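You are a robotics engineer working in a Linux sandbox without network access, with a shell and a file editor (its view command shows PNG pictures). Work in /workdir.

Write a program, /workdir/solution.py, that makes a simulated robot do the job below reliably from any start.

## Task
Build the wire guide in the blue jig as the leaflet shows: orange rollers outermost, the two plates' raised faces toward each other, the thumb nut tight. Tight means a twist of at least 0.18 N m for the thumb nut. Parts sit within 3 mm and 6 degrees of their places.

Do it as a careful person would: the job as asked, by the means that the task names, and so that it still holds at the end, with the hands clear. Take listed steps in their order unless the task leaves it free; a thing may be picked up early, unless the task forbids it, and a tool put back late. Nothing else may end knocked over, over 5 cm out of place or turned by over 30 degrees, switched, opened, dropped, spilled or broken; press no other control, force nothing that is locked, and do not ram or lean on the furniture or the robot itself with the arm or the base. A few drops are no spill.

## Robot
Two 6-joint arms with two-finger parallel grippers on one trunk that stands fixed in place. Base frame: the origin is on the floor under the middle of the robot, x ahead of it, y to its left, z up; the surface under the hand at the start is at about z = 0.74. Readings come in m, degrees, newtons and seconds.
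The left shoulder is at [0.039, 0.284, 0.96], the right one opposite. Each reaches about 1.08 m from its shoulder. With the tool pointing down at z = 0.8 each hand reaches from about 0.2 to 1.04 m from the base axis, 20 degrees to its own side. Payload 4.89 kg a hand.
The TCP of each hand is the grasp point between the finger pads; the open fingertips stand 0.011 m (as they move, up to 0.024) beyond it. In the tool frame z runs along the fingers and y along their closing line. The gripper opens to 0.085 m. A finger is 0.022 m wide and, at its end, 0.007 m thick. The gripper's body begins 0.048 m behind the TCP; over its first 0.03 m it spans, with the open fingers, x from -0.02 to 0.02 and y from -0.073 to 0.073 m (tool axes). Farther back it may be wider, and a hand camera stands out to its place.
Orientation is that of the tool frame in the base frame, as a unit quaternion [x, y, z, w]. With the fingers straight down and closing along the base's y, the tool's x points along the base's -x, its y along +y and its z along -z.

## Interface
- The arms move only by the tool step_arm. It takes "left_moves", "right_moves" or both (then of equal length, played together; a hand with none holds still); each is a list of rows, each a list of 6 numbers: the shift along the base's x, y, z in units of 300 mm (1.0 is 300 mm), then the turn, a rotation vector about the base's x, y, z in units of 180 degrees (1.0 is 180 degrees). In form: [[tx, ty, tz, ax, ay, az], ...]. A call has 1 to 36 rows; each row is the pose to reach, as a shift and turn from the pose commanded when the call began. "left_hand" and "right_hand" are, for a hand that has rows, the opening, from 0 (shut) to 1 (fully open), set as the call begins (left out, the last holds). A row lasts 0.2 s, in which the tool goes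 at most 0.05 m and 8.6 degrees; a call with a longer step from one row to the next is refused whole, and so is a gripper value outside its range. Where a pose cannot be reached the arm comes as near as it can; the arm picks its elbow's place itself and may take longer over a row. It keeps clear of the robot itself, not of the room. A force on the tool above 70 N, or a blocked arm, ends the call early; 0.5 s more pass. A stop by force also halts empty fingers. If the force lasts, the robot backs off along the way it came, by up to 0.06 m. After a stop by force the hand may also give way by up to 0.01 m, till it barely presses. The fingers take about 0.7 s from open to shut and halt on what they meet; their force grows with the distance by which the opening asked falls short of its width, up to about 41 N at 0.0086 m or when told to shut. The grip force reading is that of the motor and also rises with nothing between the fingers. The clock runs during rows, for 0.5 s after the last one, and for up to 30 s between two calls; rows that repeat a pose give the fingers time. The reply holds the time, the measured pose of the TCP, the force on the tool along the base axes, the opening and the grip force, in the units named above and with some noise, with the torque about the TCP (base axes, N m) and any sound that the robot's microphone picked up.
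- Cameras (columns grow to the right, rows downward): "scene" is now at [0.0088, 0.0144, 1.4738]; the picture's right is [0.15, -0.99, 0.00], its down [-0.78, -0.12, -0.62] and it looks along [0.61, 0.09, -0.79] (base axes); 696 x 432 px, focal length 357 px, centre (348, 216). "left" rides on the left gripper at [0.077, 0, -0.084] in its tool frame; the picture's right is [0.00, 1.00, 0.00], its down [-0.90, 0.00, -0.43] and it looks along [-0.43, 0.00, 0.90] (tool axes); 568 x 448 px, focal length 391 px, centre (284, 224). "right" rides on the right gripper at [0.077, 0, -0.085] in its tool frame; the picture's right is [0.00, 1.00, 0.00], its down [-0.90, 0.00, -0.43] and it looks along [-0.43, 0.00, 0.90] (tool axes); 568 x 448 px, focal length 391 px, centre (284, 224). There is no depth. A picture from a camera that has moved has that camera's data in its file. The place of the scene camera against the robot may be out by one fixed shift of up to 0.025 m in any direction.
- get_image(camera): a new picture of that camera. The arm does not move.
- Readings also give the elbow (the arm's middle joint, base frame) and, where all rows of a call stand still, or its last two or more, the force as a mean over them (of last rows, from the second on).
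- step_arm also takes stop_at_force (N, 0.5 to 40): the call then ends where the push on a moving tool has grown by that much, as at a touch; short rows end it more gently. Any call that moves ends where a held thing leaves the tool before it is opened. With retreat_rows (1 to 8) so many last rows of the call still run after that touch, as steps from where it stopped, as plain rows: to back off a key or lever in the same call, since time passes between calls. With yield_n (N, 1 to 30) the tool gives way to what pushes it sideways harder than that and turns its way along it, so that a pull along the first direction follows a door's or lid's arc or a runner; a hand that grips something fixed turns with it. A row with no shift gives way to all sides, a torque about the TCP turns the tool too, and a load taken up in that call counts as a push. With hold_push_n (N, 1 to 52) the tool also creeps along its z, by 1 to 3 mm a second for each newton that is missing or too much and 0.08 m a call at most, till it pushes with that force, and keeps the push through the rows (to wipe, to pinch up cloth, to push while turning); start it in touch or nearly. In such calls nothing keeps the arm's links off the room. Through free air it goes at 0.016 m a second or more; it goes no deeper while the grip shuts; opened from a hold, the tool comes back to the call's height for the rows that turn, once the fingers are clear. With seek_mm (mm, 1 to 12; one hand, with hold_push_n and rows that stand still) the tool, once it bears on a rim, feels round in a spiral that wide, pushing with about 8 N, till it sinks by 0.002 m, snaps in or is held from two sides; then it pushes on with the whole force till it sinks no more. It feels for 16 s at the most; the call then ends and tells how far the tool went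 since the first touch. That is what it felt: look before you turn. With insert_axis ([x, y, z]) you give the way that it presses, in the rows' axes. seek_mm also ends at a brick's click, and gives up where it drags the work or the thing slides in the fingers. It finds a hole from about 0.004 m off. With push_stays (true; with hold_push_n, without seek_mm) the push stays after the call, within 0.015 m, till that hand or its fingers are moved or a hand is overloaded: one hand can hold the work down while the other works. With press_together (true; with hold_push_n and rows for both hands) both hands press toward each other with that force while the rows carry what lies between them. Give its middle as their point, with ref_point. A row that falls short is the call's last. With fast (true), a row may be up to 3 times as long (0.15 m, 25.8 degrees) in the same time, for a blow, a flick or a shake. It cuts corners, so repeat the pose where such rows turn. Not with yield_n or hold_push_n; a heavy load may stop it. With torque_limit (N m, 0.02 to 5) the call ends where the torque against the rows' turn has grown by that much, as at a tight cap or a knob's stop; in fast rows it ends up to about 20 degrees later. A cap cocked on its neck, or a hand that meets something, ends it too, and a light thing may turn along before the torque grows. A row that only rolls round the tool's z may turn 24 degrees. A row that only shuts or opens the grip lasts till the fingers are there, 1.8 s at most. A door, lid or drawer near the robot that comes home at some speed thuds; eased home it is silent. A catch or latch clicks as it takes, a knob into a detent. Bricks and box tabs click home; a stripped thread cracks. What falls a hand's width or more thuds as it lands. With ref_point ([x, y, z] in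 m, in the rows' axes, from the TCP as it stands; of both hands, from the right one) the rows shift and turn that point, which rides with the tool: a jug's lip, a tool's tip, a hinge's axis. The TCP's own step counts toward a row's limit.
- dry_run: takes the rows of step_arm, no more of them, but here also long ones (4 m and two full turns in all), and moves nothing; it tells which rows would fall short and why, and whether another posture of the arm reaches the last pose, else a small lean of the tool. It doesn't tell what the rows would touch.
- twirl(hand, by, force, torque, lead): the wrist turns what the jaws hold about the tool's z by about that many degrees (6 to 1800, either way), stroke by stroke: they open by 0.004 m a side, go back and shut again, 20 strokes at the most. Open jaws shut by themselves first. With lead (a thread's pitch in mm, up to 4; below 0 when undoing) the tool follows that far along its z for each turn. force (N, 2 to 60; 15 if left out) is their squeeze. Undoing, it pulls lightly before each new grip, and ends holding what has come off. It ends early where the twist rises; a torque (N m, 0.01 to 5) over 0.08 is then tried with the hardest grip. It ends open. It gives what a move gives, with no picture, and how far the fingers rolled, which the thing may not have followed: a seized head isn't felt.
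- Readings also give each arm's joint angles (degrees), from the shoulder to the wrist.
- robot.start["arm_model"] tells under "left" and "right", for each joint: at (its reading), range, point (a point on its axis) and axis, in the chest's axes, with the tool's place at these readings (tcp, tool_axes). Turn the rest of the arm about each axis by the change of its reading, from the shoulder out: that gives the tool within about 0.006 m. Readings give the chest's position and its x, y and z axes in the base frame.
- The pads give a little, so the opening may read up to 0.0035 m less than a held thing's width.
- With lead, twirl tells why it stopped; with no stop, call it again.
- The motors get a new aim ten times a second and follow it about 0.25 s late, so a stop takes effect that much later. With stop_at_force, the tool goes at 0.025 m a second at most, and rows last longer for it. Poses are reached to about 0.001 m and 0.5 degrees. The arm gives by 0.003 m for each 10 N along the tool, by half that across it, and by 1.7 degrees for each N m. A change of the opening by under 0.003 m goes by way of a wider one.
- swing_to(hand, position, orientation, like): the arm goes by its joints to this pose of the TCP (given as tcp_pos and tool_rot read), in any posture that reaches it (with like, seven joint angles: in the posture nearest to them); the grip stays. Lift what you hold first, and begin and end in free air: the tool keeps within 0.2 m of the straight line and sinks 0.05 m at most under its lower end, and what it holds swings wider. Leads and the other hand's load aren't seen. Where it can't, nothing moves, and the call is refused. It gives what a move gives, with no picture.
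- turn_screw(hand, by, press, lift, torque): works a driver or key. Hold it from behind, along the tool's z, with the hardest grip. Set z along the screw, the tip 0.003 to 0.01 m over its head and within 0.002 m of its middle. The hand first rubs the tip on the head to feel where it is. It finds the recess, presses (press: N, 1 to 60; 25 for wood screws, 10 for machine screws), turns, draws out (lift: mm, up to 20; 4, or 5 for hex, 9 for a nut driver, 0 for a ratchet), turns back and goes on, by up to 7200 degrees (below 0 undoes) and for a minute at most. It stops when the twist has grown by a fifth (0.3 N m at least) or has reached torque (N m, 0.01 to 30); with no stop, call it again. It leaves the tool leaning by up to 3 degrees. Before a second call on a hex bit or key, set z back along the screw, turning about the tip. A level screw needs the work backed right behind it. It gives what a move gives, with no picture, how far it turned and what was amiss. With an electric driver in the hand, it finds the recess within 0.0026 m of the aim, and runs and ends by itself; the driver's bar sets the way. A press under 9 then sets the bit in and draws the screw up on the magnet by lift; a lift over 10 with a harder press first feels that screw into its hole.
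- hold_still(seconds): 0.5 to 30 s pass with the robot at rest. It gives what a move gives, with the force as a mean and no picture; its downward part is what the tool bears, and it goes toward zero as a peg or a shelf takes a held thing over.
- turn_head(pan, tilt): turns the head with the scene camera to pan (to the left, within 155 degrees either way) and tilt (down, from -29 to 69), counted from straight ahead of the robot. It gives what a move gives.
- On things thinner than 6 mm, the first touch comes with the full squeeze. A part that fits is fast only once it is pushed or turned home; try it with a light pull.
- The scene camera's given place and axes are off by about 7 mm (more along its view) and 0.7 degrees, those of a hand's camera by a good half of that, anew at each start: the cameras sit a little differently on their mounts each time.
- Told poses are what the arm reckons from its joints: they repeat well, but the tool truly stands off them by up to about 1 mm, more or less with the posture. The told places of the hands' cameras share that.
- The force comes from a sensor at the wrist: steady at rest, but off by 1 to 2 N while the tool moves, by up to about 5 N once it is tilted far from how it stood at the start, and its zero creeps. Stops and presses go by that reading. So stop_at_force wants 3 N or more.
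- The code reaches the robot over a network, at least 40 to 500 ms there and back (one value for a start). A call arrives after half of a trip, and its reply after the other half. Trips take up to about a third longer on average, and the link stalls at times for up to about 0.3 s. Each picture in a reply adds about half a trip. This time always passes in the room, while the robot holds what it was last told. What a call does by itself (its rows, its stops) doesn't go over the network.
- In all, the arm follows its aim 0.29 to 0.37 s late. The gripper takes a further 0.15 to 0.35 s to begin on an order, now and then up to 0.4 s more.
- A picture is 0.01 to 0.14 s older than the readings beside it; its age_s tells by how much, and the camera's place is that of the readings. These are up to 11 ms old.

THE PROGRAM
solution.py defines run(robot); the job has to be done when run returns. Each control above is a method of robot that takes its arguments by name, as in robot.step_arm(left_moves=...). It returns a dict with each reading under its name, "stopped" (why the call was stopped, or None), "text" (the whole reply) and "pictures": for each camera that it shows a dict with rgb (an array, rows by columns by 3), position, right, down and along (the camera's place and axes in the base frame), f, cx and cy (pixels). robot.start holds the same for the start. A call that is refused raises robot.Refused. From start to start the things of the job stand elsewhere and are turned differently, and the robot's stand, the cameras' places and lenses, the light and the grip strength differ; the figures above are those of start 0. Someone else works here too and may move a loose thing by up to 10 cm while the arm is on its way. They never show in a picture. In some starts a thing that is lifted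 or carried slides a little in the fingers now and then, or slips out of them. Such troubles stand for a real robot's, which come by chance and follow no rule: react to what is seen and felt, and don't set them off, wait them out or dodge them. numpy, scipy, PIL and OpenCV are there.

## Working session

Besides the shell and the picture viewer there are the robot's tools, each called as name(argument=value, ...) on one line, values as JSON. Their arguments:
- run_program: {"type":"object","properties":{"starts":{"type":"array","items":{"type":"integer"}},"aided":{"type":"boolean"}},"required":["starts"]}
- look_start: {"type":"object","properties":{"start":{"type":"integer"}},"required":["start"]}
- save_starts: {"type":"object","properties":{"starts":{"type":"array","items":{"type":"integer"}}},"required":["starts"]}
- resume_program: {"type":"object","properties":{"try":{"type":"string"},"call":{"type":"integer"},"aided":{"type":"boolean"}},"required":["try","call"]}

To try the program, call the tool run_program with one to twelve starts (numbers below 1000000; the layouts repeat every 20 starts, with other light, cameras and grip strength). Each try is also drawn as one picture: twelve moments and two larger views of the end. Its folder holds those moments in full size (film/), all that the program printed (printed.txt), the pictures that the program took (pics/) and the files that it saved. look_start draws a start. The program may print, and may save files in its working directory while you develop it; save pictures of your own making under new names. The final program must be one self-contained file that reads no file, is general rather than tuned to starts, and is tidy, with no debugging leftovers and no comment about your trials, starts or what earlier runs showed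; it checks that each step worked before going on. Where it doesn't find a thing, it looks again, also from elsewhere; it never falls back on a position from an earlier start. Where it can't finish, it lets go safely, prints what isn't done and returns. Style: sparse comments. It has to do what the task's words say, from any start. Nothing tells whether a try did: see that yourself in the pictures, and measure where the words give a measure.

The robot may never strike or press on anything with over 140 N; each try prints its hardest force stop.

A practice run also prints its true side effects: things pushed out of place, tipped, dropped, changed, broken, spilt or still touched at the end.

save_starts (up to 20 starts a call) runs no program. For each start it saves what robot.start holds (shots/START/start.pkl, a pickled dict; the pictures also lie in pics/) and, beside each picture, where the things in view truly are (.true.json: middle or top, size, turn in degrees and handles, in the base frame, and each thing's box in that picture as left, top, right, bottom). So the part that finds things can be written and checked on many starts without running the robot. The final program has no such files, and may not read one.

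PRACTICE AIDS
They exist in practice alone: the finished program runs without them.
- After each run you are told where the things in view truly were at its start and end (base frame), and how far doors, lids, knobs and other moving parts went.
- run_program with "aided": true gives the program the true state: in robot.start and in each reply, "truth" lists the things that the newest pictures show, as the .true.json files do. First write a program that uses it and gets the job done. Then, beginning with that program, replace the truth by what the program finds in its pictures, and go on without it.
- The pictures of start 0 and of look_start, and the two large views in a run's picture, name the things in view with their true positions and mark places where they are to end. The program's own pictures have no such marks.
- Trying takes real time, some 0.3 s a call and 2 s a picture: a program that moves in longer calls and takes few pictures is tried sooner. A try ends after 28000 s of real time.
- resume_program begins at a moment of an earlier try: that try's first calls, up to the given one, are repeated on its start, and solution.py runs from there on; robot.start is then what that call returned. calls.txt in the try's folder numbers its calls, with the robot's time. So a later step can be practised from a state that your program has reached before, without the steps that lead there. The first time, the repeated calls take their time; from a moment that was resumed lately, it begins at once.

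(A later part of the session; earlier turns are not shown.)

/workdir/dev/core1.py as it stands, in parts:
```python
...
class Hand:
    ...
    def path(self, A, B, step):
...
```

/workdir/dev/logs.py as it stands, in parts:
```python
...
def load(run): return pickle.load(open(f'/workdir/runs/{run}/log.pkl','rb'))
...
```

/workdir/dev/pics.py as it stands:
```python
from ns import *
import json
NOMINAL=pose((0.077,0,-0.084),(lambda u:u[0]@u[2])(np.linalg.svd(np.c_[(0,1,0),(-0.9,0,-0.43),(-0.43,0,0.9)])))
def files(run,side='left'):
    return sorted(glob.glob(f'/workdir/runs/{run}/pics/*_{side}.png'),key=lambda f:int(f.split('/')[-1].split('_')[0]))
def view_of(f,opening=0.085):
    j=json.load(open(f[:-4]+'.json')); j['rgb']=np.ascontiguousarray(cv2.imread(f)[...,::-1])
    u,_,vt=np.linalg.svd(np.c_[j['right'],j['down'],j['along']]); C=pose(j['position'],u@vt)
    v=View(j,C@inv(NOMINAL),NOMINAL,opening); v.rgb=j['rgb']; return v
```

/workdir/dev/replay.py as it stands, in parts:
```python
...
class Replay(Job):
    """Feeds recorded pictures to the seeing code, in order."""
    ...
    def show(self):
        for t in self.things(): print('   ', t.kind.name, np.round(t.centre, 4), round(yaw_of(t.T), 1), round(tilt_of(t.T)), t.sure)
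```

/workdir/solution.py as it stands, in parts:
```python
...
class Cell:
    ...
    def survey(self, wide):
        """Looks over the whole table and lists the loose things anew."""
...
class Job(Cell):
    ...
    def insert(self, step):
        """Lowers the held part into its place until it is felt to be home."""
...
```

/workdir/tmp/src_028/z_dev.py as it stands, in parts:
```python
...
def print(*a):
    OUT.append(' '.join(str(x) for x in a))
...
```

View /workdir/tmp/m.png

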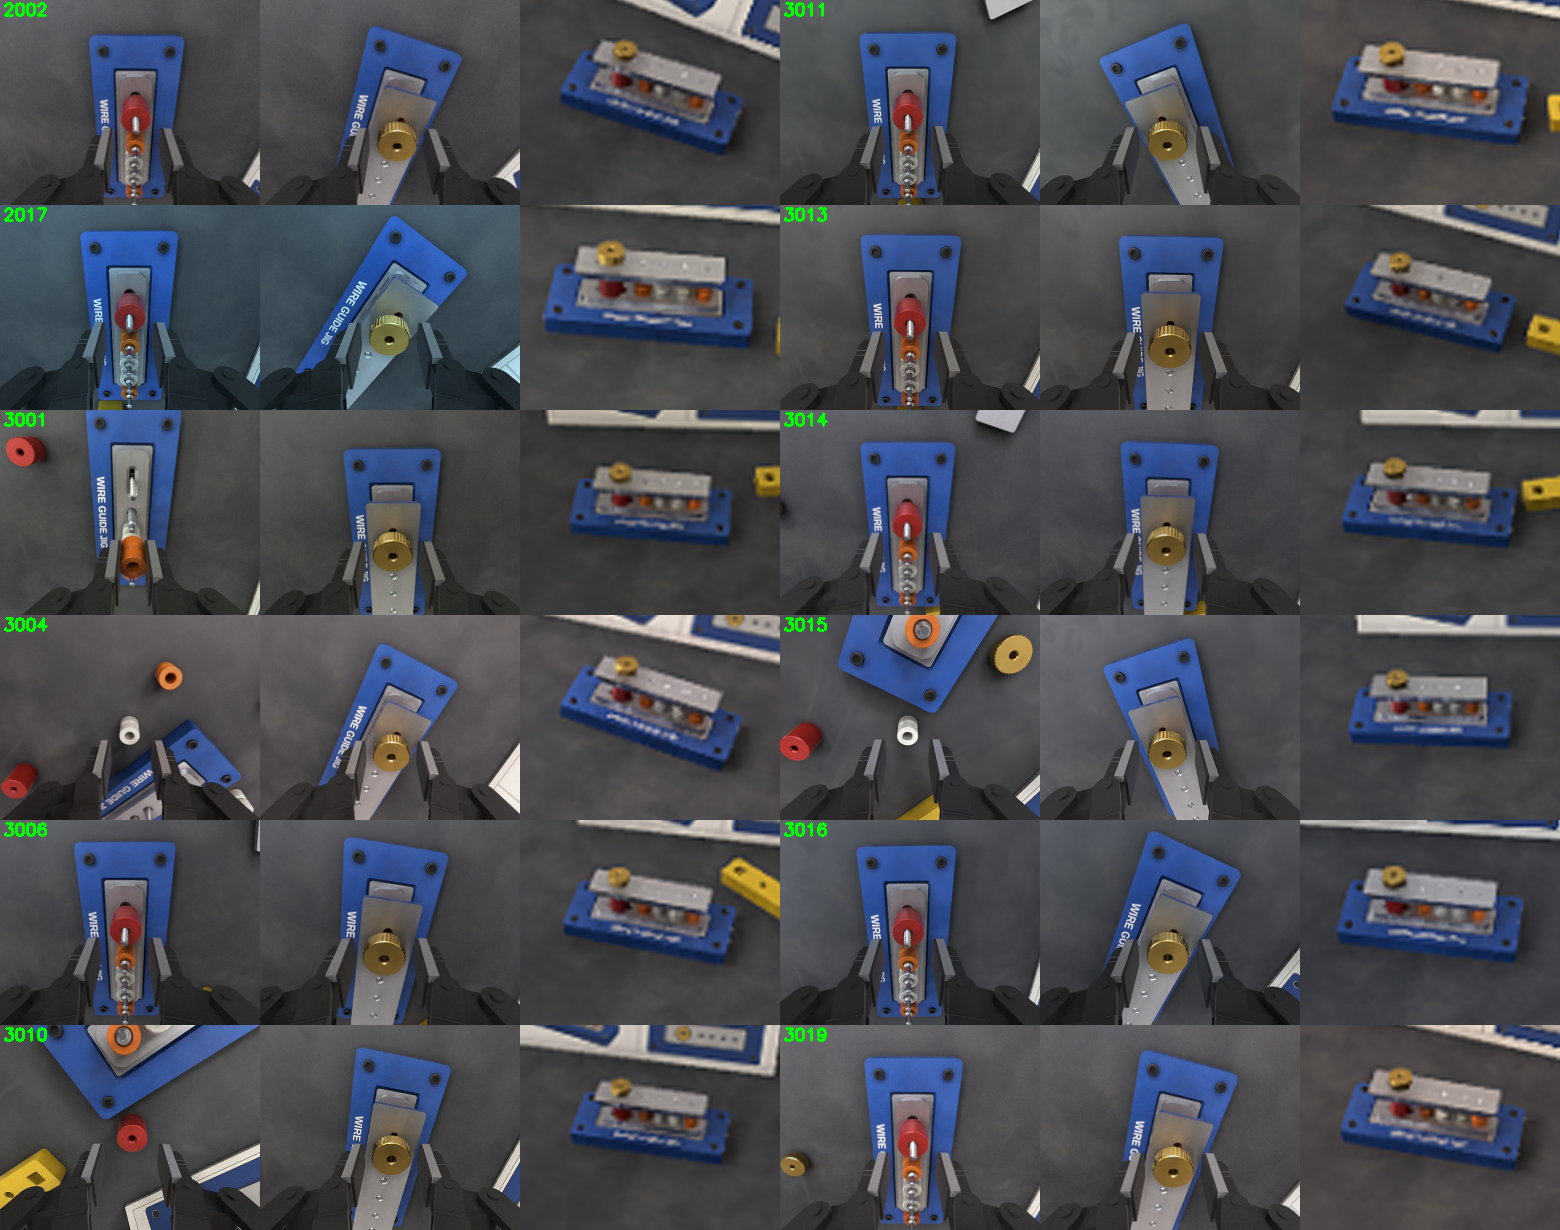

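```bash
cd /workdir && cp solution.py tmp/final_c.py && cat > tmp/r3001.py <<'E'
import sys; sys.path.insert(0,'/workdir/dev')
from replay import *
r=Replay('032_start3001'); r.survey(False); r.show()
fs=r.fs
for i in range(36,80):
    j=json.load(open(fs[i][:-4]+'.json')); print(i,np.round(j['position'],2),end=' | ' if i%4 else '\n')
E
python3 tmp/r3001.py
```

```text
    leaflet [0.945  0.0543 0.8735] -85.7 0 True
    jig [0.6614 0.0793 0.7513] -89.6 0 False
    axle stand [ 0.7506 -0.1564  0.75  ] -79.0 0 True
    bolt [ 0.7353 -0.0779  0.7832] -79.0 0 True
    axle pin [ 0.743  -0.1172  0.769 ] -79.0 0 True
    axle pin [ 0.7506 -0.1564  0.769 ] -79.0 0 True
    axle pin [ 0.7583 -0.1957  0.769 ] -79.0 0 True
    axle pin [ 0.766 -0.235  0.769] -79.0 0 True
    rail plate [0.6844 0.3574 0.746 ] -109.7 180 False
    rail plate [0.5741 0.2858 0.746 ] -77.2 0 False
    orange roller [ 0.8231 -0.2304  0.752 ] 90.0 0 True
    orange roller [0.7833 0.1863 0.752 ] 0.0 0 True
    spacer [0.5575 0.1466 0.753 ] 90.0 0 False
    thumb nut [0.4495 0.0405 0.748 ] 0.0 0 True
    white roller [ 0.5064 -0.1427  0.752 ] 135.0 0 True
    white roller [ 0.6782 -0.1491  0.752 ] 45.0 0 True
36 [0.66 0.16 0.91]
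37 [0.66 0.16 0.92] | 38 [0.59 0.08 0.96] | 39 [ 0.69 -0.16  0.91] | 40 [0.66 0.19 0.9 ]
41 [0.66 0.19 0.91] | 42 [0.59 0.1  0.96] | 43 [0.73 0.24 0.89] | 44 [0.66 0.1  0.94]
45 [0.66 0.1  0.93] | 46 [ 0.68 -0.07  0.92] | 47 [ 0.6  -0.06  0.9 ] | 48 [ 0.65 -0.15  0.94]
49 [ 0.65 -0.22  0.92] | 50 [ 0.7  -0.14  0.92] | 51 [ 0.69 -0.08  0.93] | 52 [0.64 0.01 0.89]
53 [0.73 0.   0.92] | 54 [0.51 0.38 1.12] | 55 [0.27 0.38 1.13] | 56 [0.27 0.1  1.13]
57 [ 0.27 -0.18  1.13] | 58 [ 0.51 -0.18  1.12] | 59 [0.51 0.1  1.12] | 60 [ 0.62 -0.18  0.94]
61 [ 0.65 -0.22  0.92] | 62 [ 0.65 -0.15  0.94] | 63 [ 0.59 -0.06  0.9 ] | 64 [ 0.68 -0.07  0.92]
65 [ 0.62 -0.09  0.89] | 66 [0.66 0.12 0.94] | 67 [0.66 0.12 0.93] | 68 [ 0.45 -0.09  0.89]
69 [0.66 0.14 0.94] | 70 [0.66 0.14 0.93] | 71 [ 0.75 -0.15  0.86] | 72 [ 0.58 -0.08  0.89]
73 [0.66 0.16 0.94] | 74 [0.66 0.16 0.93] | 75 [0.56 0.23 0.92] | 76 [0.48 0.23 0.9 ]
77 [0.53 0.14 0.94] | 78 [0.53 0.08 0.92] | 79 [0.5 0.2 0.9] | 
```

run_program(starts=[41000,41002,41003,41005,41007,41008,41009,41012,41017,41018,52341,63454])

```text
start 41000: the program ran to its end; ended at 661 s after 339 calls; force stops 0; side effects: none; picture: runs/033_start41000/film.png
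truly, at the start (base frame, m): square head bolt middle [0.741, -0.061, 0.783], turned -82.0 degrees; rail plate middle [0.48, 0.071, 0.746], turned -39.0 degrees; rail plate middle [0.68, 0.378, 0.746], turned -86.0 degrees; axle pin middle [0.746, -0.101, 0.769], turned -82.0 degrees; orange roller middle [0.631, -0.194, 0.752], turned 94.0 degrees; axle pin middle [0.752, -0.141, 0.769], turned -82.0 degrees; white roller middle [0.611, 0.244, 0.752], turned 40.0 degrees; axle pin middle [0.758, -0.18, 0.769], turned -82.0 degrees; white roller middle [0.762, 0.13, 0.752], turned -55.0 degrees; axle pin middle [0.764, -0.22, 0.769], turned -82.0 degrees; orange roller middle [0.795, 0.058, 0.752], turned 30.0 degrees; spacer middle [0.552, -0.173, 0.753], turned -125.0 degrees; thumb nut middle [0.831, -0.184, 0.748], turned -77.0 degrees; axle stand middle [0.752, -0.141, 0.75], turned -82.0 degrees; leaflet middle [0.94, 0.086, 0.873], turned -94.0 degrees
truly, at the end (base frame, m): rail plate middle [0.66, 0.13, 0.762], turned -90.0 degrees; rail plate middle [0.66, 0.13, 0.8], turned -90.0 degrees; axle pin middle [0.66, 0.138, 0.781], turned -126.0 degrees; spacer middle [0.66, 0.17, 0.781], turned -163.0 degrees; thumb nut middle [0.66, 0.171, 0.814], turned 169.0 degrees
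Looking again: the rail plate slipped out.
The wire guide is built and the thumb nut is tight.

start 41002: the program ran to its end; ended at 598 s after 288 calls; force stops 0; side effects: none; picture: runs/033_start41002/film.png
truly, at the start (base frame, m): square head bolt middle [0.774, -0.029, 0.783], turned -96.0 degrees; rail plate middle [0.555, 0.306, 0.746], turned 98.0 degrees; rail plate middle [0.774, 0.44, 0.746], turned -109.0 degrees; axle pin middle [0.77, -0.068, 0.769], turned -96.0 degrees; orange roller middle [0.857, -0.145, 0.752], turned 67.0 degrees; axle pin middle [0.767, -0.108, 0.769], turned -96.0 degrees; white roller middle [0.604, 0.182, 0.752], turned -161.0 degrees; axle pin middle [0.763, -0.148, 0.769], turned -96.0 degrees; white roller middle [0.515, -0.024, 0.752], turned -36.0 degrees; axle pin middle [0.759, -0.188, 0.769], turned -96.0 degrees; orange roller middle [0.648, 0.052, 0.752], turned -99.0 degrees; spacer middle [0.697, 0.019, 0.753], turned 85.0 degrees; thumb nut middle [0.665, -0.105, 0.748], turned -67.0 degrees; axle stand middle [0.767, -0.108, 0.75], turned -96.0 degrees
truly, at the end (base frame, m): rail plate middle [0.71, 0.18, 0.762], turned -90.0 degrees; rail plate middle [0.71, 0.18, 0.8], turned -90.0 degrees; axle pin middle [0.71, 0.146, 0.781], turned -138.0 degrees; axle pin middle [0.71, 0.168, 0.781], turned -138.0 degrees; axle pin middle [0.71, 0.188, 0.781], turned -138.0 degrees; spacer middle [0.71, 0.22, 0.781], turned 41.0 degrees; thumb nut middle [0.71, 0.22, 0.814], turned -177.0 degrees
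The wire guide is built and the thumb nut is tight.

start 41003: the program ran to its end; ended at 1452 s after 795 calls; force stops 0; side effects: none; picture: runs/033_start41003/film.png
truly, at the start (base frame, m): square head bolt middle [0.696, 0.086, 0.783], turned -85.0 degrees; rail plate middle [0.455, 0.172, 0.746], turned 169.0 degrees; rail plate middle [0.536, 0.449, 0.746], turned -83.0 degrees; axle pin middle [0.699, 0.046, 0.769], turned -85.0 degrees; orange roller middle [0.501, -0.057, 0.752], turned -175.0 degrees; axle pin middle [0.702, 0.006, 0.769], turned -85.0 degrees; white roller middle [0.809, -0.13, 0.752], turned 68.0 degrees; axle pin middle [0.706, -0.034, 0.769], turned -85.0 degrees; white roller middle [0.482, -0.007, 0.752], turned 41.0 degrees; axle pin middle [0.709, -0.074, 0.769], turned -85.0 degrees; orange roller middle [0.585, 0.052, 0.752], turned 5.0 degrees; spacer middle [0.586, -0.116, 0.753], turned 110.0 degrees; thumb nut middle [0.693, 0.156, 0.748], turned -17.0 degrees; axle stand middle [0.702, 0.006, 0.75], turned -85.0 degrees; leaflet middle [0.859, 0.127, 0.873], turned -88.0 degrees
truly, at the end (base frame, m): rail plate middle [0.61, 0.23, 0.762], turned -90.0 degrees; rail plate middle [0.61, 0.23, 0.8], turned -90.0 degrees; axle pin middle [0.61, 0.218, 0.781], turned -133.0 degrees; axle pin middle [0.61, 0.238, 0.781], turned -132.0 degrees; spacer middle [0.61, 0.271, 0.781], turned 68.0 degrees; thumb nut middle [0.61, 0.271, 0.814], turned -122.0 degrees
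Looking again: the bolt does not go in.
Looking again: the rail plate slipped out.
Looking again: the lower plate does not go in.
Looking again: the bolt slipped out.
Looking again: the bolt slipped out.
Looking again: the rail plate slipped out.
The wire guide is built and the thumb nut is tight.

start 41005: the program ran to its end; ended at 748 s after 347 calls; force stops 0; side effects: none; picture: runs/033_start41005/film.png
truly, at the start (base frame, m): square head bolt middle [0.637, -0.115, 0.783], turned -101.0 degrees; rail plate middle [0.451, 0.286, 0.746], turned -84.0 degrees; rail plate middle [0.687, 0.281, 0.746], turned -110.0 degrees; axle pin middle [0.63, -0.155, 0.769], turned -101.0 degrees; orange roller middle [0.686, -0.096, 0.752], turned -38.0 degrees; axle pin middle [0.622, -0.194, 0.769], turned -101.0 degrees; white roller middle [0.528, 0.195, 0.752], turned -6.0 degrees; axle pin middle [0.615, -0.233, 0.769], turned -101.0 degrees; white roller middle [0.833, -0.113, 0.752], turned -106.0 degrees; axle pin middle [0.608, -0.273, 0.769], turned -101.0 degrees; orange roller middle [0.381, -0.109, 0.752], turned 52.0 degrees; spacer middle [0.538, -0.132, 0.753], turned 165.0 degrees; thumb nut middle [0.73, 0.168, 0.748], turned 177.0 degrees; axle stand middle [0.622, -0.194, 0.75], turned -101.0 degrees; leaflet middle [0.892, 0.155, 0.873], turned -94.0 degrees
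truly, at the end (base frame, m): rail plate middle [0.61, 0.08, 0.762], turned -90.0 degrees; rail plate middle [0.61, 0.08, 0.8], turned -91.0 degrees; axle pin middle [0.61, 0.046, 0.781], turned -142.0 degrees; axle pin middle [0.61, 0.068, 0.781], turned -140.0 degrees; axle pin middle [0.61, 0.088, 0.781], turned -142.0 degrees; spacer middle [0.61, 0.121, 0.781], turned 126.0 degrees; thumb nut middle [0.61, 0.12, 0.814], turned 71.0 degrees
Looking again: the rail plate slipped out.
The wire guide is built and the thumb nut is tight.

start 41007: the program ran to its end; ended at 655 s after 280 calls; force stops 0; side effects: none; picture: runs/033_start41007/film.png
truly, at the start (base frame, m): square head bolt middle [0.68, 0.065, 0.783], turned -90.0 degrees; rail plate middle [0.457, 0.232, 0.746], turned 49.0 degrees; rail plate middle [0.692, 0.465, 0.746], turned -90.0 degrees; axle pin middle [0.68, 0.025, 0.769], turned -90.0 degrees; orange roller middle [0.561, -0.078, 0.752], turned 43.0 degrees; axle pin middle [0.68, -0.015, 0.769], turned -90.0 degrees; white roller middle [0.477, 0.054, 0.752], turned 130.0 degrees; axle pin middle [0.68, -0.055, 0.769], turned -90.0 degrees; white roller middle [0.626, -0.058, 0.752], turned 131.0 degrees; axle pin middle [0.68, -0.095, 0.769], turned -90.0 degrees; orange roller middle [0.73, -0.082, 0.752], turned 84.0 degrees; spacer middle [0.574, 0.06, 0.753], turned -13.0 degrees; thumb nut middle [0.839, -0.027, 0.748], turned 164.0 degrees; leaflet middle [0.853, 0.233, 0.873], turned -82.0 degrees; axle stand middle [0.68, -0.015, 0.75], turned -90.0 degrees
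truly, at the end (base frame, m): rail plate middle [0.61, 0.23, 0.762], turned -90.0 degrees; rail plate middle [0.61, 0.23, 0.8], turned -91.0 degrees; axle pin middle [0.61, 0.196, 0.781], turned -138.0 degrees; axle pin middle [0.61, 0.218, 0.781], turned -137.0 degrees; axle pin middle [0.61, 0.238, 0.781], turned -137.0 degrees; spacer middle [0.61, 0.271, 0.781], turned -56.0 degrees; thumb nut middle [0.61, 0.27, 0.814], turned -64.0 degrees
The wire guide is built and the thumb nut is tight.

start 41008: the program ran to its end; ended at 820 s after 326 calls; force stops 0; side effects: none; picture: runs/033_start41008/film.png
truly, at the start (base frame, m): square head bolt middle [0.776, 0.081, 0.783], turned -90.0 degrees; rail plate middle [0.558, 0.231, 0.746], turned 159.0 degrees; rail plate middle [0.667, 0.459, 0.746], turned -75.0 degrees; orange roller middle [0.727, 0.076, 0.752], turned -74.0 degrees; axle pin middle [0.776, 0.001, 0.769], turned -90.0 degrees; white roller middle [0.764, -0.162, 0.752], turned -144.0 degrees; axle pin middle [0.776, -0.039, 0.769], turned -90.0 degrees; white roller middle [0.85, 0.048, 0.752], turned 172.0 degrees; axle pin middle [0.776, -0.079, 0.769], turned -90.0 degrees; orange roller middle [0.718, 0.009, 0.752], turned 108.0 degrees; spacer middle [0.863, -0.065, 0.753], turned 164.0 degrees; thumb nut middle [0.797, 0.265, 0.748], turned -163.0 degrees; leaflet middle [0.956, 0.308, 0.873], turned -92.0 degrees; axle stand middle [0.776, 0.001, 0.75], turned -90.0 degrees
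truly, at the end (base frame, m): rail plate middle [0.71, 0.23, 0.762], turned -90.0 degrees; rail plate middle [0.71, 0.229, 0.8], turned -90.0 degrees; axle pin middle [0.71, 0.195, 0.781], turned -132.0 degrees; axle pin middle [0.71, 0.217, 0.781], turned -132.0 degrees; axle pin middle [0.71, 0.237, 0.781], turned -133.0 degrees; spacer middle [0.71, 0.27, 0.781], turned 125.0 degrees; thumb nut middle [0.71, 0.271, 0.814], turned 88.0 degrees
The wire guide is built and the thumb nut is tight.

start 41009: the program ran to its end; ended at 592 s after 287 calls; force stops 0; side effects: none; picture: runs/033_start41009/film.png
truly, at the start (base frame, m): square head bolt middle [0.838, 0.035, 0.783], turned -89.0 degrees; rail plate middle [0.549, 0.31, 0.746], turned -70.0 degrees; rail plate middle [0.672, 0.438, 0.746], turned -129.0 degrees; axle pin middle [0.838, -0.005, 0.769], turned -89.0 degrees; axle pin middle [0.839, -0.045, 0.769], turned -89.0 degrees; white roller middle [0.846, 0.22, 0.752], turned 51.0 degrees; axle pin middle [0.839, -0.085, 0.769], turned -89.0 degrees; white roller middle [0.685, 0.285, 0.752], turned 128.0 degrees; axle pin middle [0.839, -0.125, 0.769], turned -89.0 degrees; orange roller middle [0.667, 0.141, 0.752], turned -84.0 degrees; spacer middle [0.848, 0.275, 0.753], turned -99.0 degrees; thumb nut middle [0.685, 0.098, 0.748], turned 169.0 degrees; axle stand middle [0.839, -0.045, 0.75], turned -89.0 degrees
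truly, at the end (base frame, m): rail plate middle [0.76, 0.23, 0.762], turned -90.0 degrees; rail plate middle [0.76, 0.23, 0.8], turned -90.0 degrees; axle pin middle [0.76, 0.196, 0.781], turned -132.0 degrees; axle pin middle [0.76, 0.218, 0.781], turned -131.0 degrees; axle pin middle [0.76, 0.238, 0.781], turned -132.0 degrees; spacer middle [0.76, 0.27, 0.781], turned -141.0 degrees; thumb nut middle [0.76, 0.27, 0.814], turned 53.0 degrees
The wire guide is built and the thumb nut is tight.

start 41012: the program ran to its end; ended at 610 s after 287 calls; force stops 0; side effects: none; picture: runs/033_start41012/film.png
truly, at the start (base frame, m): square head bolt middle [0.645, -0.008, 0.783], turned -90.0 degrees; rail plate middle [0.468, 0.316, 0.746], turned -78.0 degrees; rail plate middle [0.574, 0.33, 0.746], turned -80.0 degrees; axle pin middle [0.644, -0.048, 0.769], turned -90.0 degrees; orange roller middle [0.729, 0.177, 0.752], turned -68.0 degrees; axle pin middle [0.644, -0.088, 0.769], turned -90.0 degrees; white roller middle [0.478, 0.03, 0.752], turned 108.0 degrees; axle pin middle [0.644, -0.128, 0.769], turned -90.0 degrees; white roller middle [0.716, 0.041, 0.752], turned 140.0 degrees; axle pin middle [0.643, -0.168, 0.769], turned -90.0 degrees; orange roller middle [0.372, -0.06, 0.752], turned -56.0 degrees; spacer middle [0.434, 0.002, 0.753], turned -153.0 degrees; thumb nut middle [0.808, -0.233, 0.748], turned -136.0 degrees; axle stand middle [0.644, -0.088, 0.75], turned -90.0 degrees; leaflet middle [0.862, 0.046, 0.873], turned -92.0 degrees
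truly, at the end (base frame, m): rail plate middle [0.61, 0.13, 0.762], turned -90.0 degrees; rail plate middle [0.61, 0.13, 0.8], turned -90.0 degrees; axle pin middle [0.61, 0.096, 0.781], turned -138.0 degrees; axle pin middle [0.61, 0.118, 0.781], turned -138.0 degrees; axle pin middle [0.61, 0.138, 0.781], turned -138.0 degrees; spacer middle [0.61, 0.171, 0.781], turned 165.0 degrees; thumb nut middle [0.61, 0.171, 0.814], turned 108.0 degrees
The wire guide is built and the thumb nut is tight.

start 41017: the program ran to its end; ended at 682 s after 337 calls; force stops 0; side effects: none; picture: runs/033_start41017/film.png
truly, at the start (base frame, m): rail plate middle [0.84, 0.356, 0.746], turned -91.0 degrees; rail plate middle [0.706, 0.35, 0.746], turned -119.0 degrees; orange roller middle [0.828, -0.189, 0.752], turned 10.0 degrees; white roller middle [0.879, -0.214, 0.752], turned -94.0 degrees; axle pin middle [0.728, -0.191, 0.769], turned -91.0 degrees; axle pin middle [0.728, -0.231, 0.769], turned -91.0 degrees; orange roller middle [0.784, -0.176, 0.752], turned -131.0 degrees; spacer middle [0.606, 0.155, 0.753], turned 133.0 degrees; thumb nut middle [0.653, -0.044, 0.748], turned 60.0 degrees; axle stand middle [0.729, -0.151, 0.75], turned -91.0 degrees; leaflet middle [1.019, 0.127, 0.873], turned -91.0 degrees
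truly, at the end (base frame, m): rail plate middle [0.76, 0.08, 0.762], turned -90.0 degrees; rail plate middle [0.76, 0.08, 0.8], turned -91.0 degrees; axle pin middle [0.76, 0.068, 0.781], turned -138.0 degrees; axle pin middle [0.76, 0.088, 0.781], turned -138.0 degrees; spacer middle [0.76, 0.121, 0.781], turned 90.0 degrees; thumb nut middle [0.76, 0.121, 0.814], turned -50.0 degrees
The wire guide is built and the thumb nut is tight.

start 41018: the program ran to its end; ended at 704 s after 373 calls; force stops 0; side effects: none; picture: runs/033_start41018/film.png
truly, at the start (base frame, m): square head bolt middle [0.736, -0.021, 0.783], turned -106.0 degrees; rail plate middle [0.576, 0.324, 0.746], turned -161.0 degrees; rail plate middle [0.75, 0.422, 0.746], turned -57.0 degrees; axle pin middle [0.725, -0.059, 0.769], turned -106.0 degrees; orange roller middle [0.664, 0.166, 0.752], turned -126.0 degrees; axle pin middle [0.714, -0.098, 0.769], turned -106.0 degrees; white roller middle [0.807, -0.126, 0.752], turned -81.0 degrees; axle pin middle [0.703, -0.136, 0.769], turned -106.0 degrees; white roller middle [0.816, -0.065, 0.752], turned -95.0 degrees; axle pin middle [0.692, -0.175, 0.769], turned -106.0 degrees; orange roller middle [0.702, 0.044, 0.752], turned -147.0 degrees; spacer middle [0.899, -0.238, 0.753], turned 106.0 degrees; thumb nut middle [0.839, 0.14, 0.748], turned 13.0 degrees; axle stand middle [0.714, -0.098, 0.75], turned -106.0 degrees
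truly, at the end (base frame, m): rail plate middle [0.76, 0.18, 0.762], turned -90.0 degrees; rail plate middle [0.76, 0.18, 0.8], turned -90.0 degrees; axle pin middle [0.76, 0.125, 0.781], turned -150.0 degrees; axle pin middle [0.76, 0.146, 0.781], turned -177.0 degrees; axle pin middle [0.76, 0.168, 0.781], turned -151.0 degrees; axle pin middle [0.76, 0.188, 0.781], turned -150.0 degrees; spacer middle [0.76, 0.22, 0.781], turned 57.0 degrees; thumb nut middle [0.76, 0.221, 0.814], turned -97.0 degrees
Looking again: the orange roller slipped out.
Looking again: the white roller slipped out.
The wire guide is built and the thumb nut is tight.

start 52341: the program ran to its end; ended at 603 s after 288 calls; force stops 0; side effects: none; picture: runs/033_start52341/film.png
truly, at the start (base frame, m): rail plate middle [0.573, 0.284, 0.746], turned 103.0 degrees; rail plate middle [0.684, 0.357, 0.746], turned -110.0 degrees; axle pin middle [0.742, -0.117, 0.769], turned -79.0 degrees; orange roller middle [0.82, -0.231, 0.752], turned -74.0 degrees; axle pin middle [0.749, -0.156, 0.769], turned -79.0 degrees; white roller middle [0.504, -0.143, 0.752], turned 103.0 degrees; white roller middle [0.676, -0.149, 0.752], turned -110.0 degrees; axle pin middle [0.764, -0.235, 0.769], turned -79.0 degrees; orange roller middle [0.782, 0.185, 0.752], turned -47.0 degrees; spacer middle [0.556, 0.146, 0.753], turned -18.0 degrees; thumb nut middle [0.449, 0.041, 0.748], turned -165.0 degrees; axle stand middle [0.749, -0.156, 0.75], turned -79.0 degrees; leaflet middle [0.941, 0.054, 0.873], turned -86.0 degrees
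truly, at the end (base frame, m): rail plate middle [0.66, 0.08, 0.762], turned -90.0 degrees; rail plate middle [0.66, 0.08, 0.8], turned -91.0 degrees; axle pin middle [0.66, 0.046, 0.781], turned -126.0 degrees; axle pin middle [0.66, 0.068, 0.781], turned -127.0 degrees; axle pin middle [0.66, 0.088, 0.781], turned -127.0 degrees; spacer middle [0.66, 0.121, 0.781], turned -60.0 degrees; thumb nut middle [0.66, 0.121, 0.814], turned 92.0 degrees
The wire guide is built and the thumb nut is tight.

start 63454: the program ran to its end; ended at 573 s after 275 calls; force stops 0; side effects: none; picture: runs/033_start63454/film.png
truly, at the start (base frame, m): square head bolt middle [0.757, 0.047, 0.783], turned -71.0 degrees; rail plate middle [0.594, 0.39, 0.746], turned -34.0 degrees; rail plate middle [0.807, 0.37, 0.746], turned -106.0 degrees; axle pin middle [0.77, 0.009, 0.769], turned -71.0 degrees; orange roller middle [0.558, 0.29, 0.752], turned -117.0 degrees; axle pin middle [0.783, -0.029, 0.769], turned -71.0 degrees; white roller middle [0.595, -0.065, 0.752], turned -61.0 degrees; axle pin middle [0.796, -0.067, 0.769], turned -71.0 degrees; white roller middle [0.826, 0.109, 0.752], turned -168.0 degrees; axle pin middle [0.809, -0.104, 0.769], turned -71.0 degrees; orange roller middle [0.611, 0.017, 0.752], turned -83.0 degrees; spacer middle [0.682, -0.02, 0.753], turned 31.0 degrees; thumb nut middle [0.557, 0.218, 0.748], turned 137.0 degrees; axle stand middle [0.783, -0.029, 0.75], turned -71.0 degrees
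truly, at the end (base frame, m): rail plate middle [0.71, 0.18, 0.762], turned -90.0 degrees; rail plate middle [0.71, 0.18, 0.8], turned -90.0 degrees; axle pin middle [0.71, 0.146, 0.781], turned -113.0 degrees; axle pin middle [0.71, 0.168, 0.781], turned -115.0 degrees; axle pin middle [0.71, 0.188, 0.781], turned -113.0 degrees; spacer middle [0.71, 0.22, 0.781], turned -14.0 degrees; thumb nut middle [0.71, 0.22, 0.814], turned 23.0 degrees
The wire guide is built and the thumb nut is tight.
```

```bash
cd /workdir && python3 dev/ends.py 033 && cp tmp/m.png tmp/m033.png && python3 - <<'E'
import sys; sys.path.insert(0,'dev')
from pics import *
fs=files('033_start41003'); print(len(fs))
for i in range(11,len(fs)-60):
    j=json.load(open(fs[i][:-4]+'.json')); print(i,fs[i].split('/')[-1][:3],np.round(j['position'],2),end=' | ' if i%4 else '\n')
E
```

```text
235
11 036 [ 0.57 -0.    0.94] | 12 040 [0.69 0.16 0.95]
13 049 [0.53 0.27 0.92] | 14 052 [0.53 0.27 0.9 ] | 15 056 [0.53 0.27 0.92] | 16 060 [0.53 0.27 0.9 ]
17 064 [0.53 0.27 0.92] | 18 068 [0.53 0.27 0.9 ] | 19 079 [0.51 0.38 1.12] | 20 082 [0.27 0.38 1.13]
21 084 [0.27 0.1  1.13] | 22 086 [ 0.27 -0.18  1.13] | 23 089 [ 0.51 -0.18  1.12] | 24 091 [0.51 0.1  1.12]
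25 094 [ 0.57 -0.    0.94] | 26 098 [0.56 0.33 0.96] | 27 101 [0.53 0.28 0.96] | 28 104 [0.54 0.23 0.95]
29 108 [0.42 0.22 0.94] | 30 111 [0.41 0.29 0.95] | 31 114 [0.36 0.38 0.91] | 32 118 [0.44 0.37 0.94]
33 121 [0.42 0.36 0.93] | 34 129 [0.53 0.27 0.92] | 35 135 [0.53 0.27 0.94] | 36 138 [0.56 0.33 0.96]
37 141 [0.54 0.53 0.92] | 38 144 [0.45 0.53 0.89] | 39 148 [0.51 0.45 0.93] | 40 151 [0.51 0.38 0.92]
41 155 [0.43 0.1  0.92] | 42 158 [0.43 0.17 0.93] | 43 161 [0.37 0.26 0.89] | 44 164 [0.46 0.25 0.92]
45 168 [0.38 0.19 0.88] | 46 176 [0.61 0.16 0.95] | 47 180 [0.56 0.33 0.96] | 48 183 [0.53 0.28 0.96]
49 186 [0.54 0.23 0.96] | 50 189 [0.51 0.38 1.12] | 51 191 [0.27 0.38 1.13] | 52 193 [0.27 0.1  1.13]
53 195 [ 0.27 -0.18  1.13] | 54 197 [ 0.51 -0.18  1.12] | 55 199 [0.51 0.1  1.12] | 56 203 [ 0.57 -0.    0.94]
57 206 [0.51 0.38 0.91] | 58 209 [0.51 0.45 0.93] | 59 212 [0.45 0.53 0.89] | 60 216 [0.54 0.53 0.92]
61 219 [0.61 0.32 0.92] | 62 222 [0.53 0.33 0.89] | 63 226 [0.59 0.24 0.96] | 64 229 [0.59 0.17 0.92]
65 232 [0.61 0.32 0.9 ] | 66 236 [0.61 0.32 0.93] | 67 239 [0.53 0.33 0.91] | 68 242 [0.58 0.24 0.95]
69 245 [0.58 0.17 0.93] | 70 249 [0.61 0.31 0.91] | 71 256 [0.61 0.31 0.95] | 72 260 [0.61 0.31 0.87]
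73 263 [0.6  0.31 0.95] | 74 267 [0.61 0.31 0.87] | 75 270 [0.6  0.32 0.94] | 76 273 [0.61 0.32 0.86]
77 284 [0.53 0.29 0.96] | 78 287 [0.56 0.33 0.96] | 79 290 [0.54 0.23 0.96] | 80 293 [0.51 0.38 1.12]
81 295 [0.27 0.38 1.13] | 82 297 [0.27 0.1  1.13] | 83 299 [ 0.27 -0.18  1.14] | 84 301 [ 0.51 -0.18  1.12]
85 303 [0.51 0.1  1.12] | 86 305 [0.7  0.62 1.13] | 87 307 [0.52 0.66 1.13] | 88 309 [0.27 0.64 1.13]
89 312 [0.45 0.33 1.13] | 90 314 [ 0.26 -0.15  1.13] | 91 316 [ 0.48 -0.15  1.1 ] | 92 318 [ 0.62 -0.    1.12]
93 320 [0.78 0.28 1.13] | 94 323 [0.69 0.03 1.13] | 95 326 [ 0.57 -0.    0.94] | 96 330 [0.56 0.33 0.96]
97 333 [0.53 0.28 0.96] | 98 336 [0.54 0.23 0.96] | 99 339 [0.58 0.17 0.93] | 100 342 [0.58 0.24 0.94]
101 345 [0.52 0.33 0.9 ] | 102 349 [0.61 0.32 0.93] | 103 352 [0.53 0.25 0.88] | 104 365 [0.66 0.52 0.91]
105 368 [0.58 0.52 0.89] | 106 371 [0.63 0.44 0.93] | 107 374 [0.63 0.37 0.91] | 108 377 [0.56 0.5  0.84]
109 385 [0.51 0.38 1.12] | 110 388 [0.27 0.38 1.13] | 111 390 [0.27 0.1  1.13] | 112 392 [ 0.27 -0.18  1.13]
113 394 [ 0.51 -0.18  1.12] | 114 396 [0.51 0.1  1.12] | 115 398 [0.7  0.62 1.13] | 116 400 [0.52 0.66 1.13]
117 402 [0.27 0.64 1.13] | 118 404 [0.45 0.33 1.14] | 119 406 [ 0.26 -0.15  1.13] | 120 408 [ 0.48 -0.15  1.1 ]
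121 410 [ 0.62 -0.    1.12] | 122 413 [0.78 0.28 1.13] | 123 416 [0.69 0.02 1.13] | 124 419 [ 0.57 -0.    0.94]
125 422 [0.56 0.33 0.96] | 126 425 [0.53 0.29 0.96] | 127 428 [0.54 0.23 0.96] | 128 432 [0.58 0.35 0.91]
129 435 [0.58 0.42 0.93] | 130 438 [0.52 0.51 0.89] | 131 441 [0.61 0.5  0.91] | 132 444 [0.66 0.52 0.84]
133 452 [0.51 0.38 1.12] | 134 454 [0.27 0.38 1.13] | 135 457 [0.27 0.1  1.13] | 136 459 [ 0.27 -0.18  1.13]
137 461 [ 0.51 -0.18  1.12] | 138 463 [0.51 0.1  1.12] | 139 465 [0.7  0.62 1.13] | 140 467 [0.52 0.66 1.13]
141 469 [0.27 0.64 1.13] | 142 471 [0.45 0.33 1.14] | 143 473 [ 0.26 -0.15  1.13] | 144 475 [ 0.48 -0.15  1.1 ]
145 477 [ 0.62 -0.    1.12] | 146 479 [0.78 0.28 1.13] | 147 483 [0.69 0.03 1.13] | 148 486 [ 0.57 -0.    0.94]
149 489 [0.56 0.33 0.96] | 150 492 [0.53 0.29 0.95] | 151 495 [0.54 0.23 0.96] | 152 498 [0.66 0.47 0.91]
153 501 [0.66 0.54 0.93] | 154 505 [0.61 0.63 0.89] | 155 508 [0.69 0.62 0.91] | 156 511 [0.74 0.64 0.84]
157 523 [0.69 0.55 0.94] | 158 526 [0.61 0.55 0.92] | 159 529 [0.66 0.46 0.95] | 160 532 [0.66 0.4  0.94]
161 536 [0.62 0.5  0.93] | 162 543 [0.53 0.27 0.92] | 163 548 [0.53 0.27 0.94] | 164 551 [0.56 0.33 0.95]
165 554 [0.54 0.53 0.92] | 166 557 [0.45 0.53 0.89] | 167 560 [0.51 0.45 0.93] | 168 563 [0.51 0.38 0.91]
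169 566 [0.39 0.16 0.92] | 170 570 [0.39 0.23 0.93] | 171 573 [0.34 0.31 0.89] | 172 576 [0.42 0.31 0.92]
173 579 [0.41 0.31 0.88] | 174 586 [0.53 0.28 0.96] | 
```

View /workdir/tmp/m033.png

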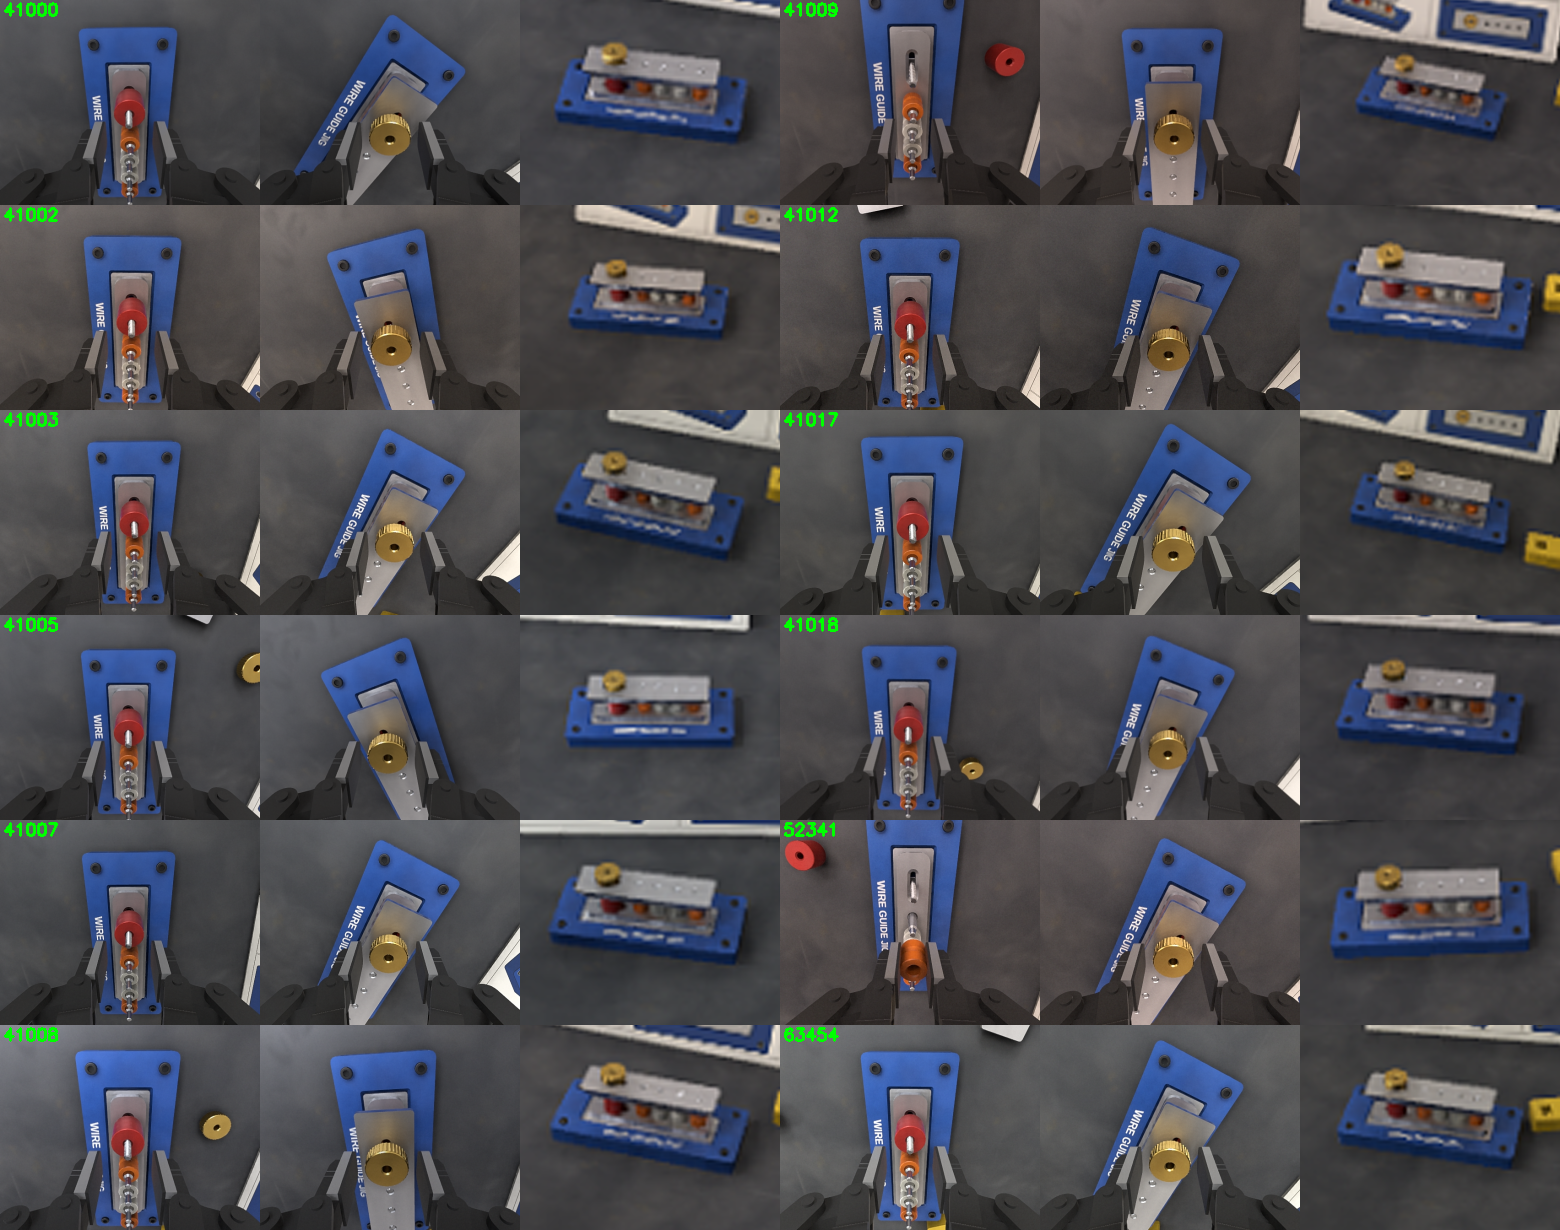

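```bash
cd /workdir && cat > dev/sheet.py <<'E'
import sys; sys.path.insert(0,'/workdir/dev')
import glob, cv2, numpy as np
run=sys.argv[1]; fs=sorted(glob.glob(f'/workdir/runs/{run}/pics/*_left.png'),key=lambda f:int(f.split('/')[-1].split('_')[0]))
idx=[int(a) for a in sys.argv[2].split(',')]; cols=int(sys.argv[3]) if len(sys.argv)>3 else 4; w=1600//cols; ims=[]
for i in idx:
    im=cv2.resize(cv2.imread(fs[i]),(w,w*448//568),interpolation=cv2.INTER_AREA); cv2.putText(im,str(i),(3,18),0,0.6,(0,255,0),2); ims.append(im)
while len(ims)%cols: ims.append(ims[0]*0)
cv2.imwrite('/workdir/tmp/m.png',np.vstack([np.hstack(ims[k:k+cols]) for k in range(0,len(ims),cols)]))
E
python3 dev/sheet.py 033_start41003 12,13,14,15,18,33,34,35,46,47,48,62,65,67,70,71
```

```text
(no output)
```

View /workdir/tmp/m.png

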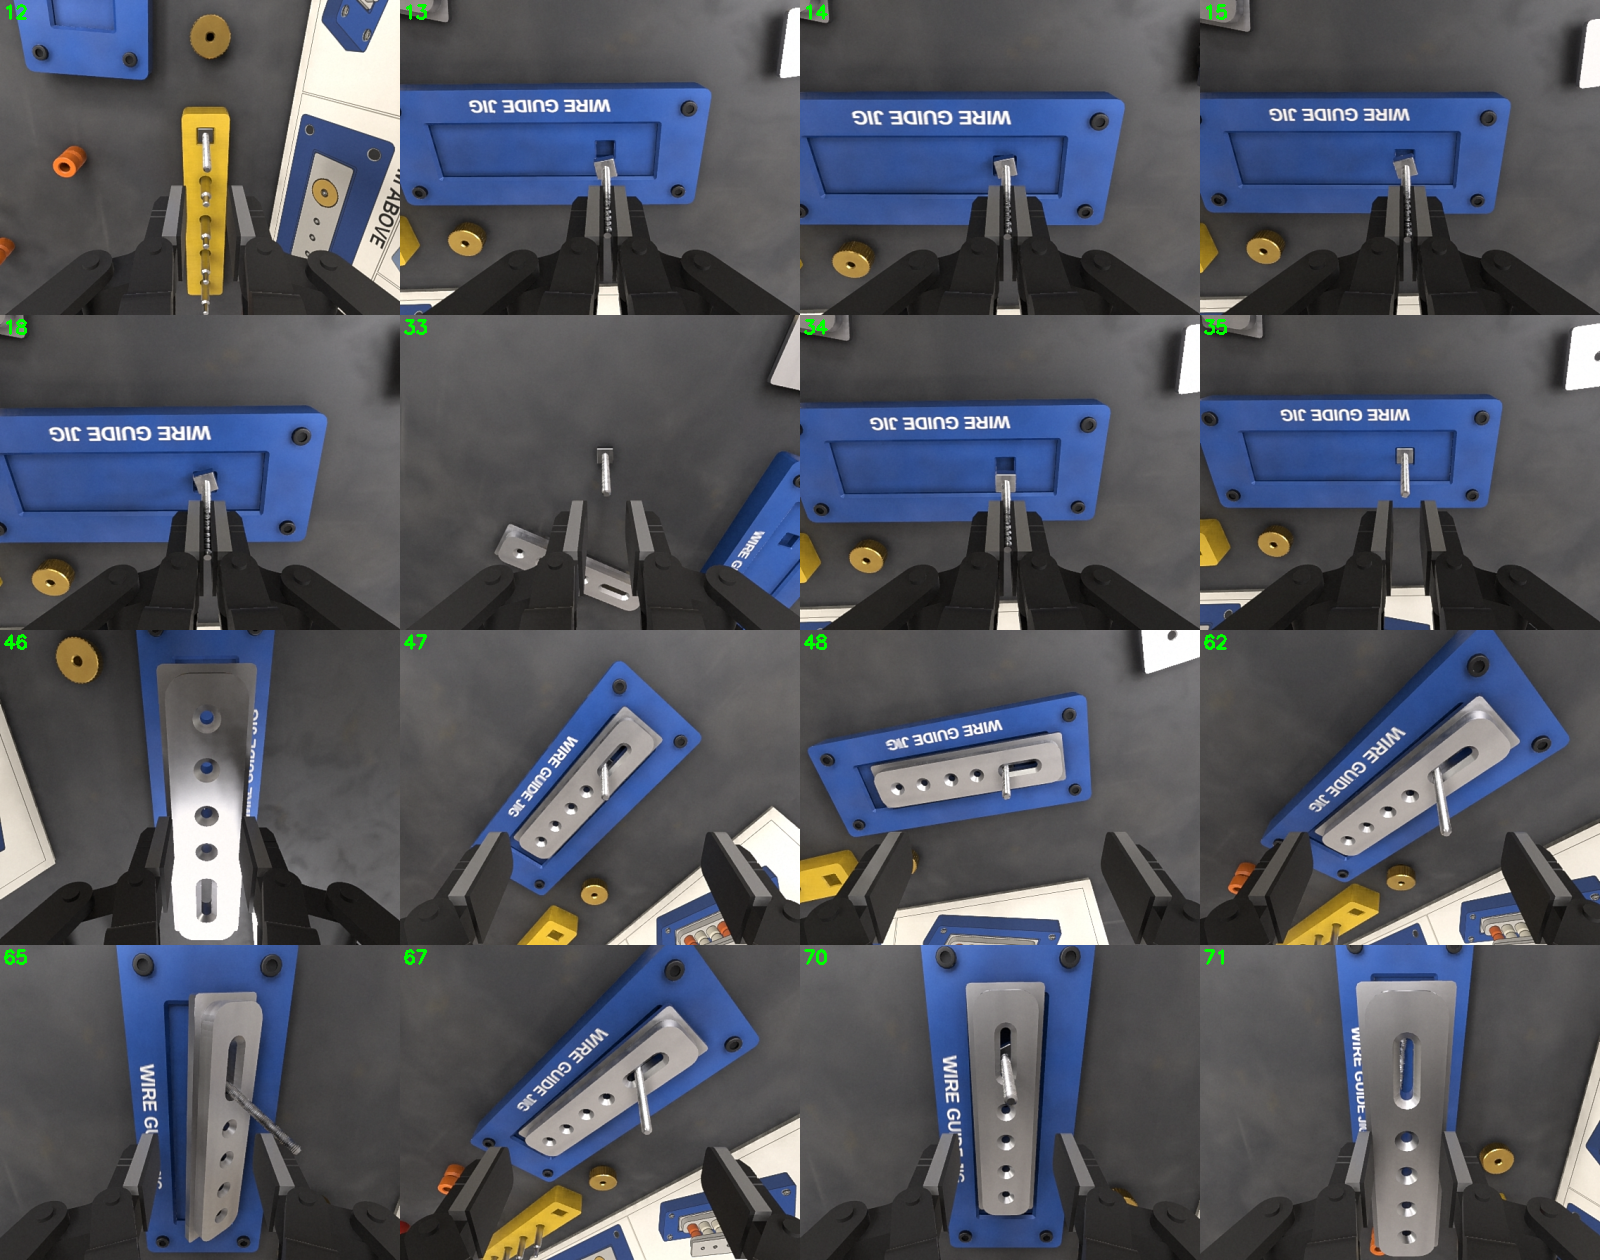

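```bash
cd /workdir && python3 dev/sheet.py 033_start41003 72,76,77,78,100,103,105,108,129,132,153,156,158,161,162,163; sed -n '/^ *37[5-9] /,/^ *386 /p;/^ *44[3-9] /,/^ *453 /p' runs/033_start41003/calls.txt
```

```text
375 637.2 s dry_run
376 640.1 s step_arm
377 640.2 s get_image
378 648.1 s dry_run
379 650.6 s step_arm
380 650.8 s get_image
381 651.0 s dry_run
382 653.0 s step_arm
383 653.0 s get_image
384 653.3 s dry_run
385 655.4 s step_arm
386 655.5 s get_image
443 754.7 s step_arm
444 754.8 s get_image
445 755.1 s dry_run
446 757.2 s step_arm
447 757.3 s get_image
448 757.6 s dry_run
449 759.6 s step_arm
450 759.7 s get_image
451 769.7 s dry_run
452 772.1 s step_arm
453 772.2 s get_image
```

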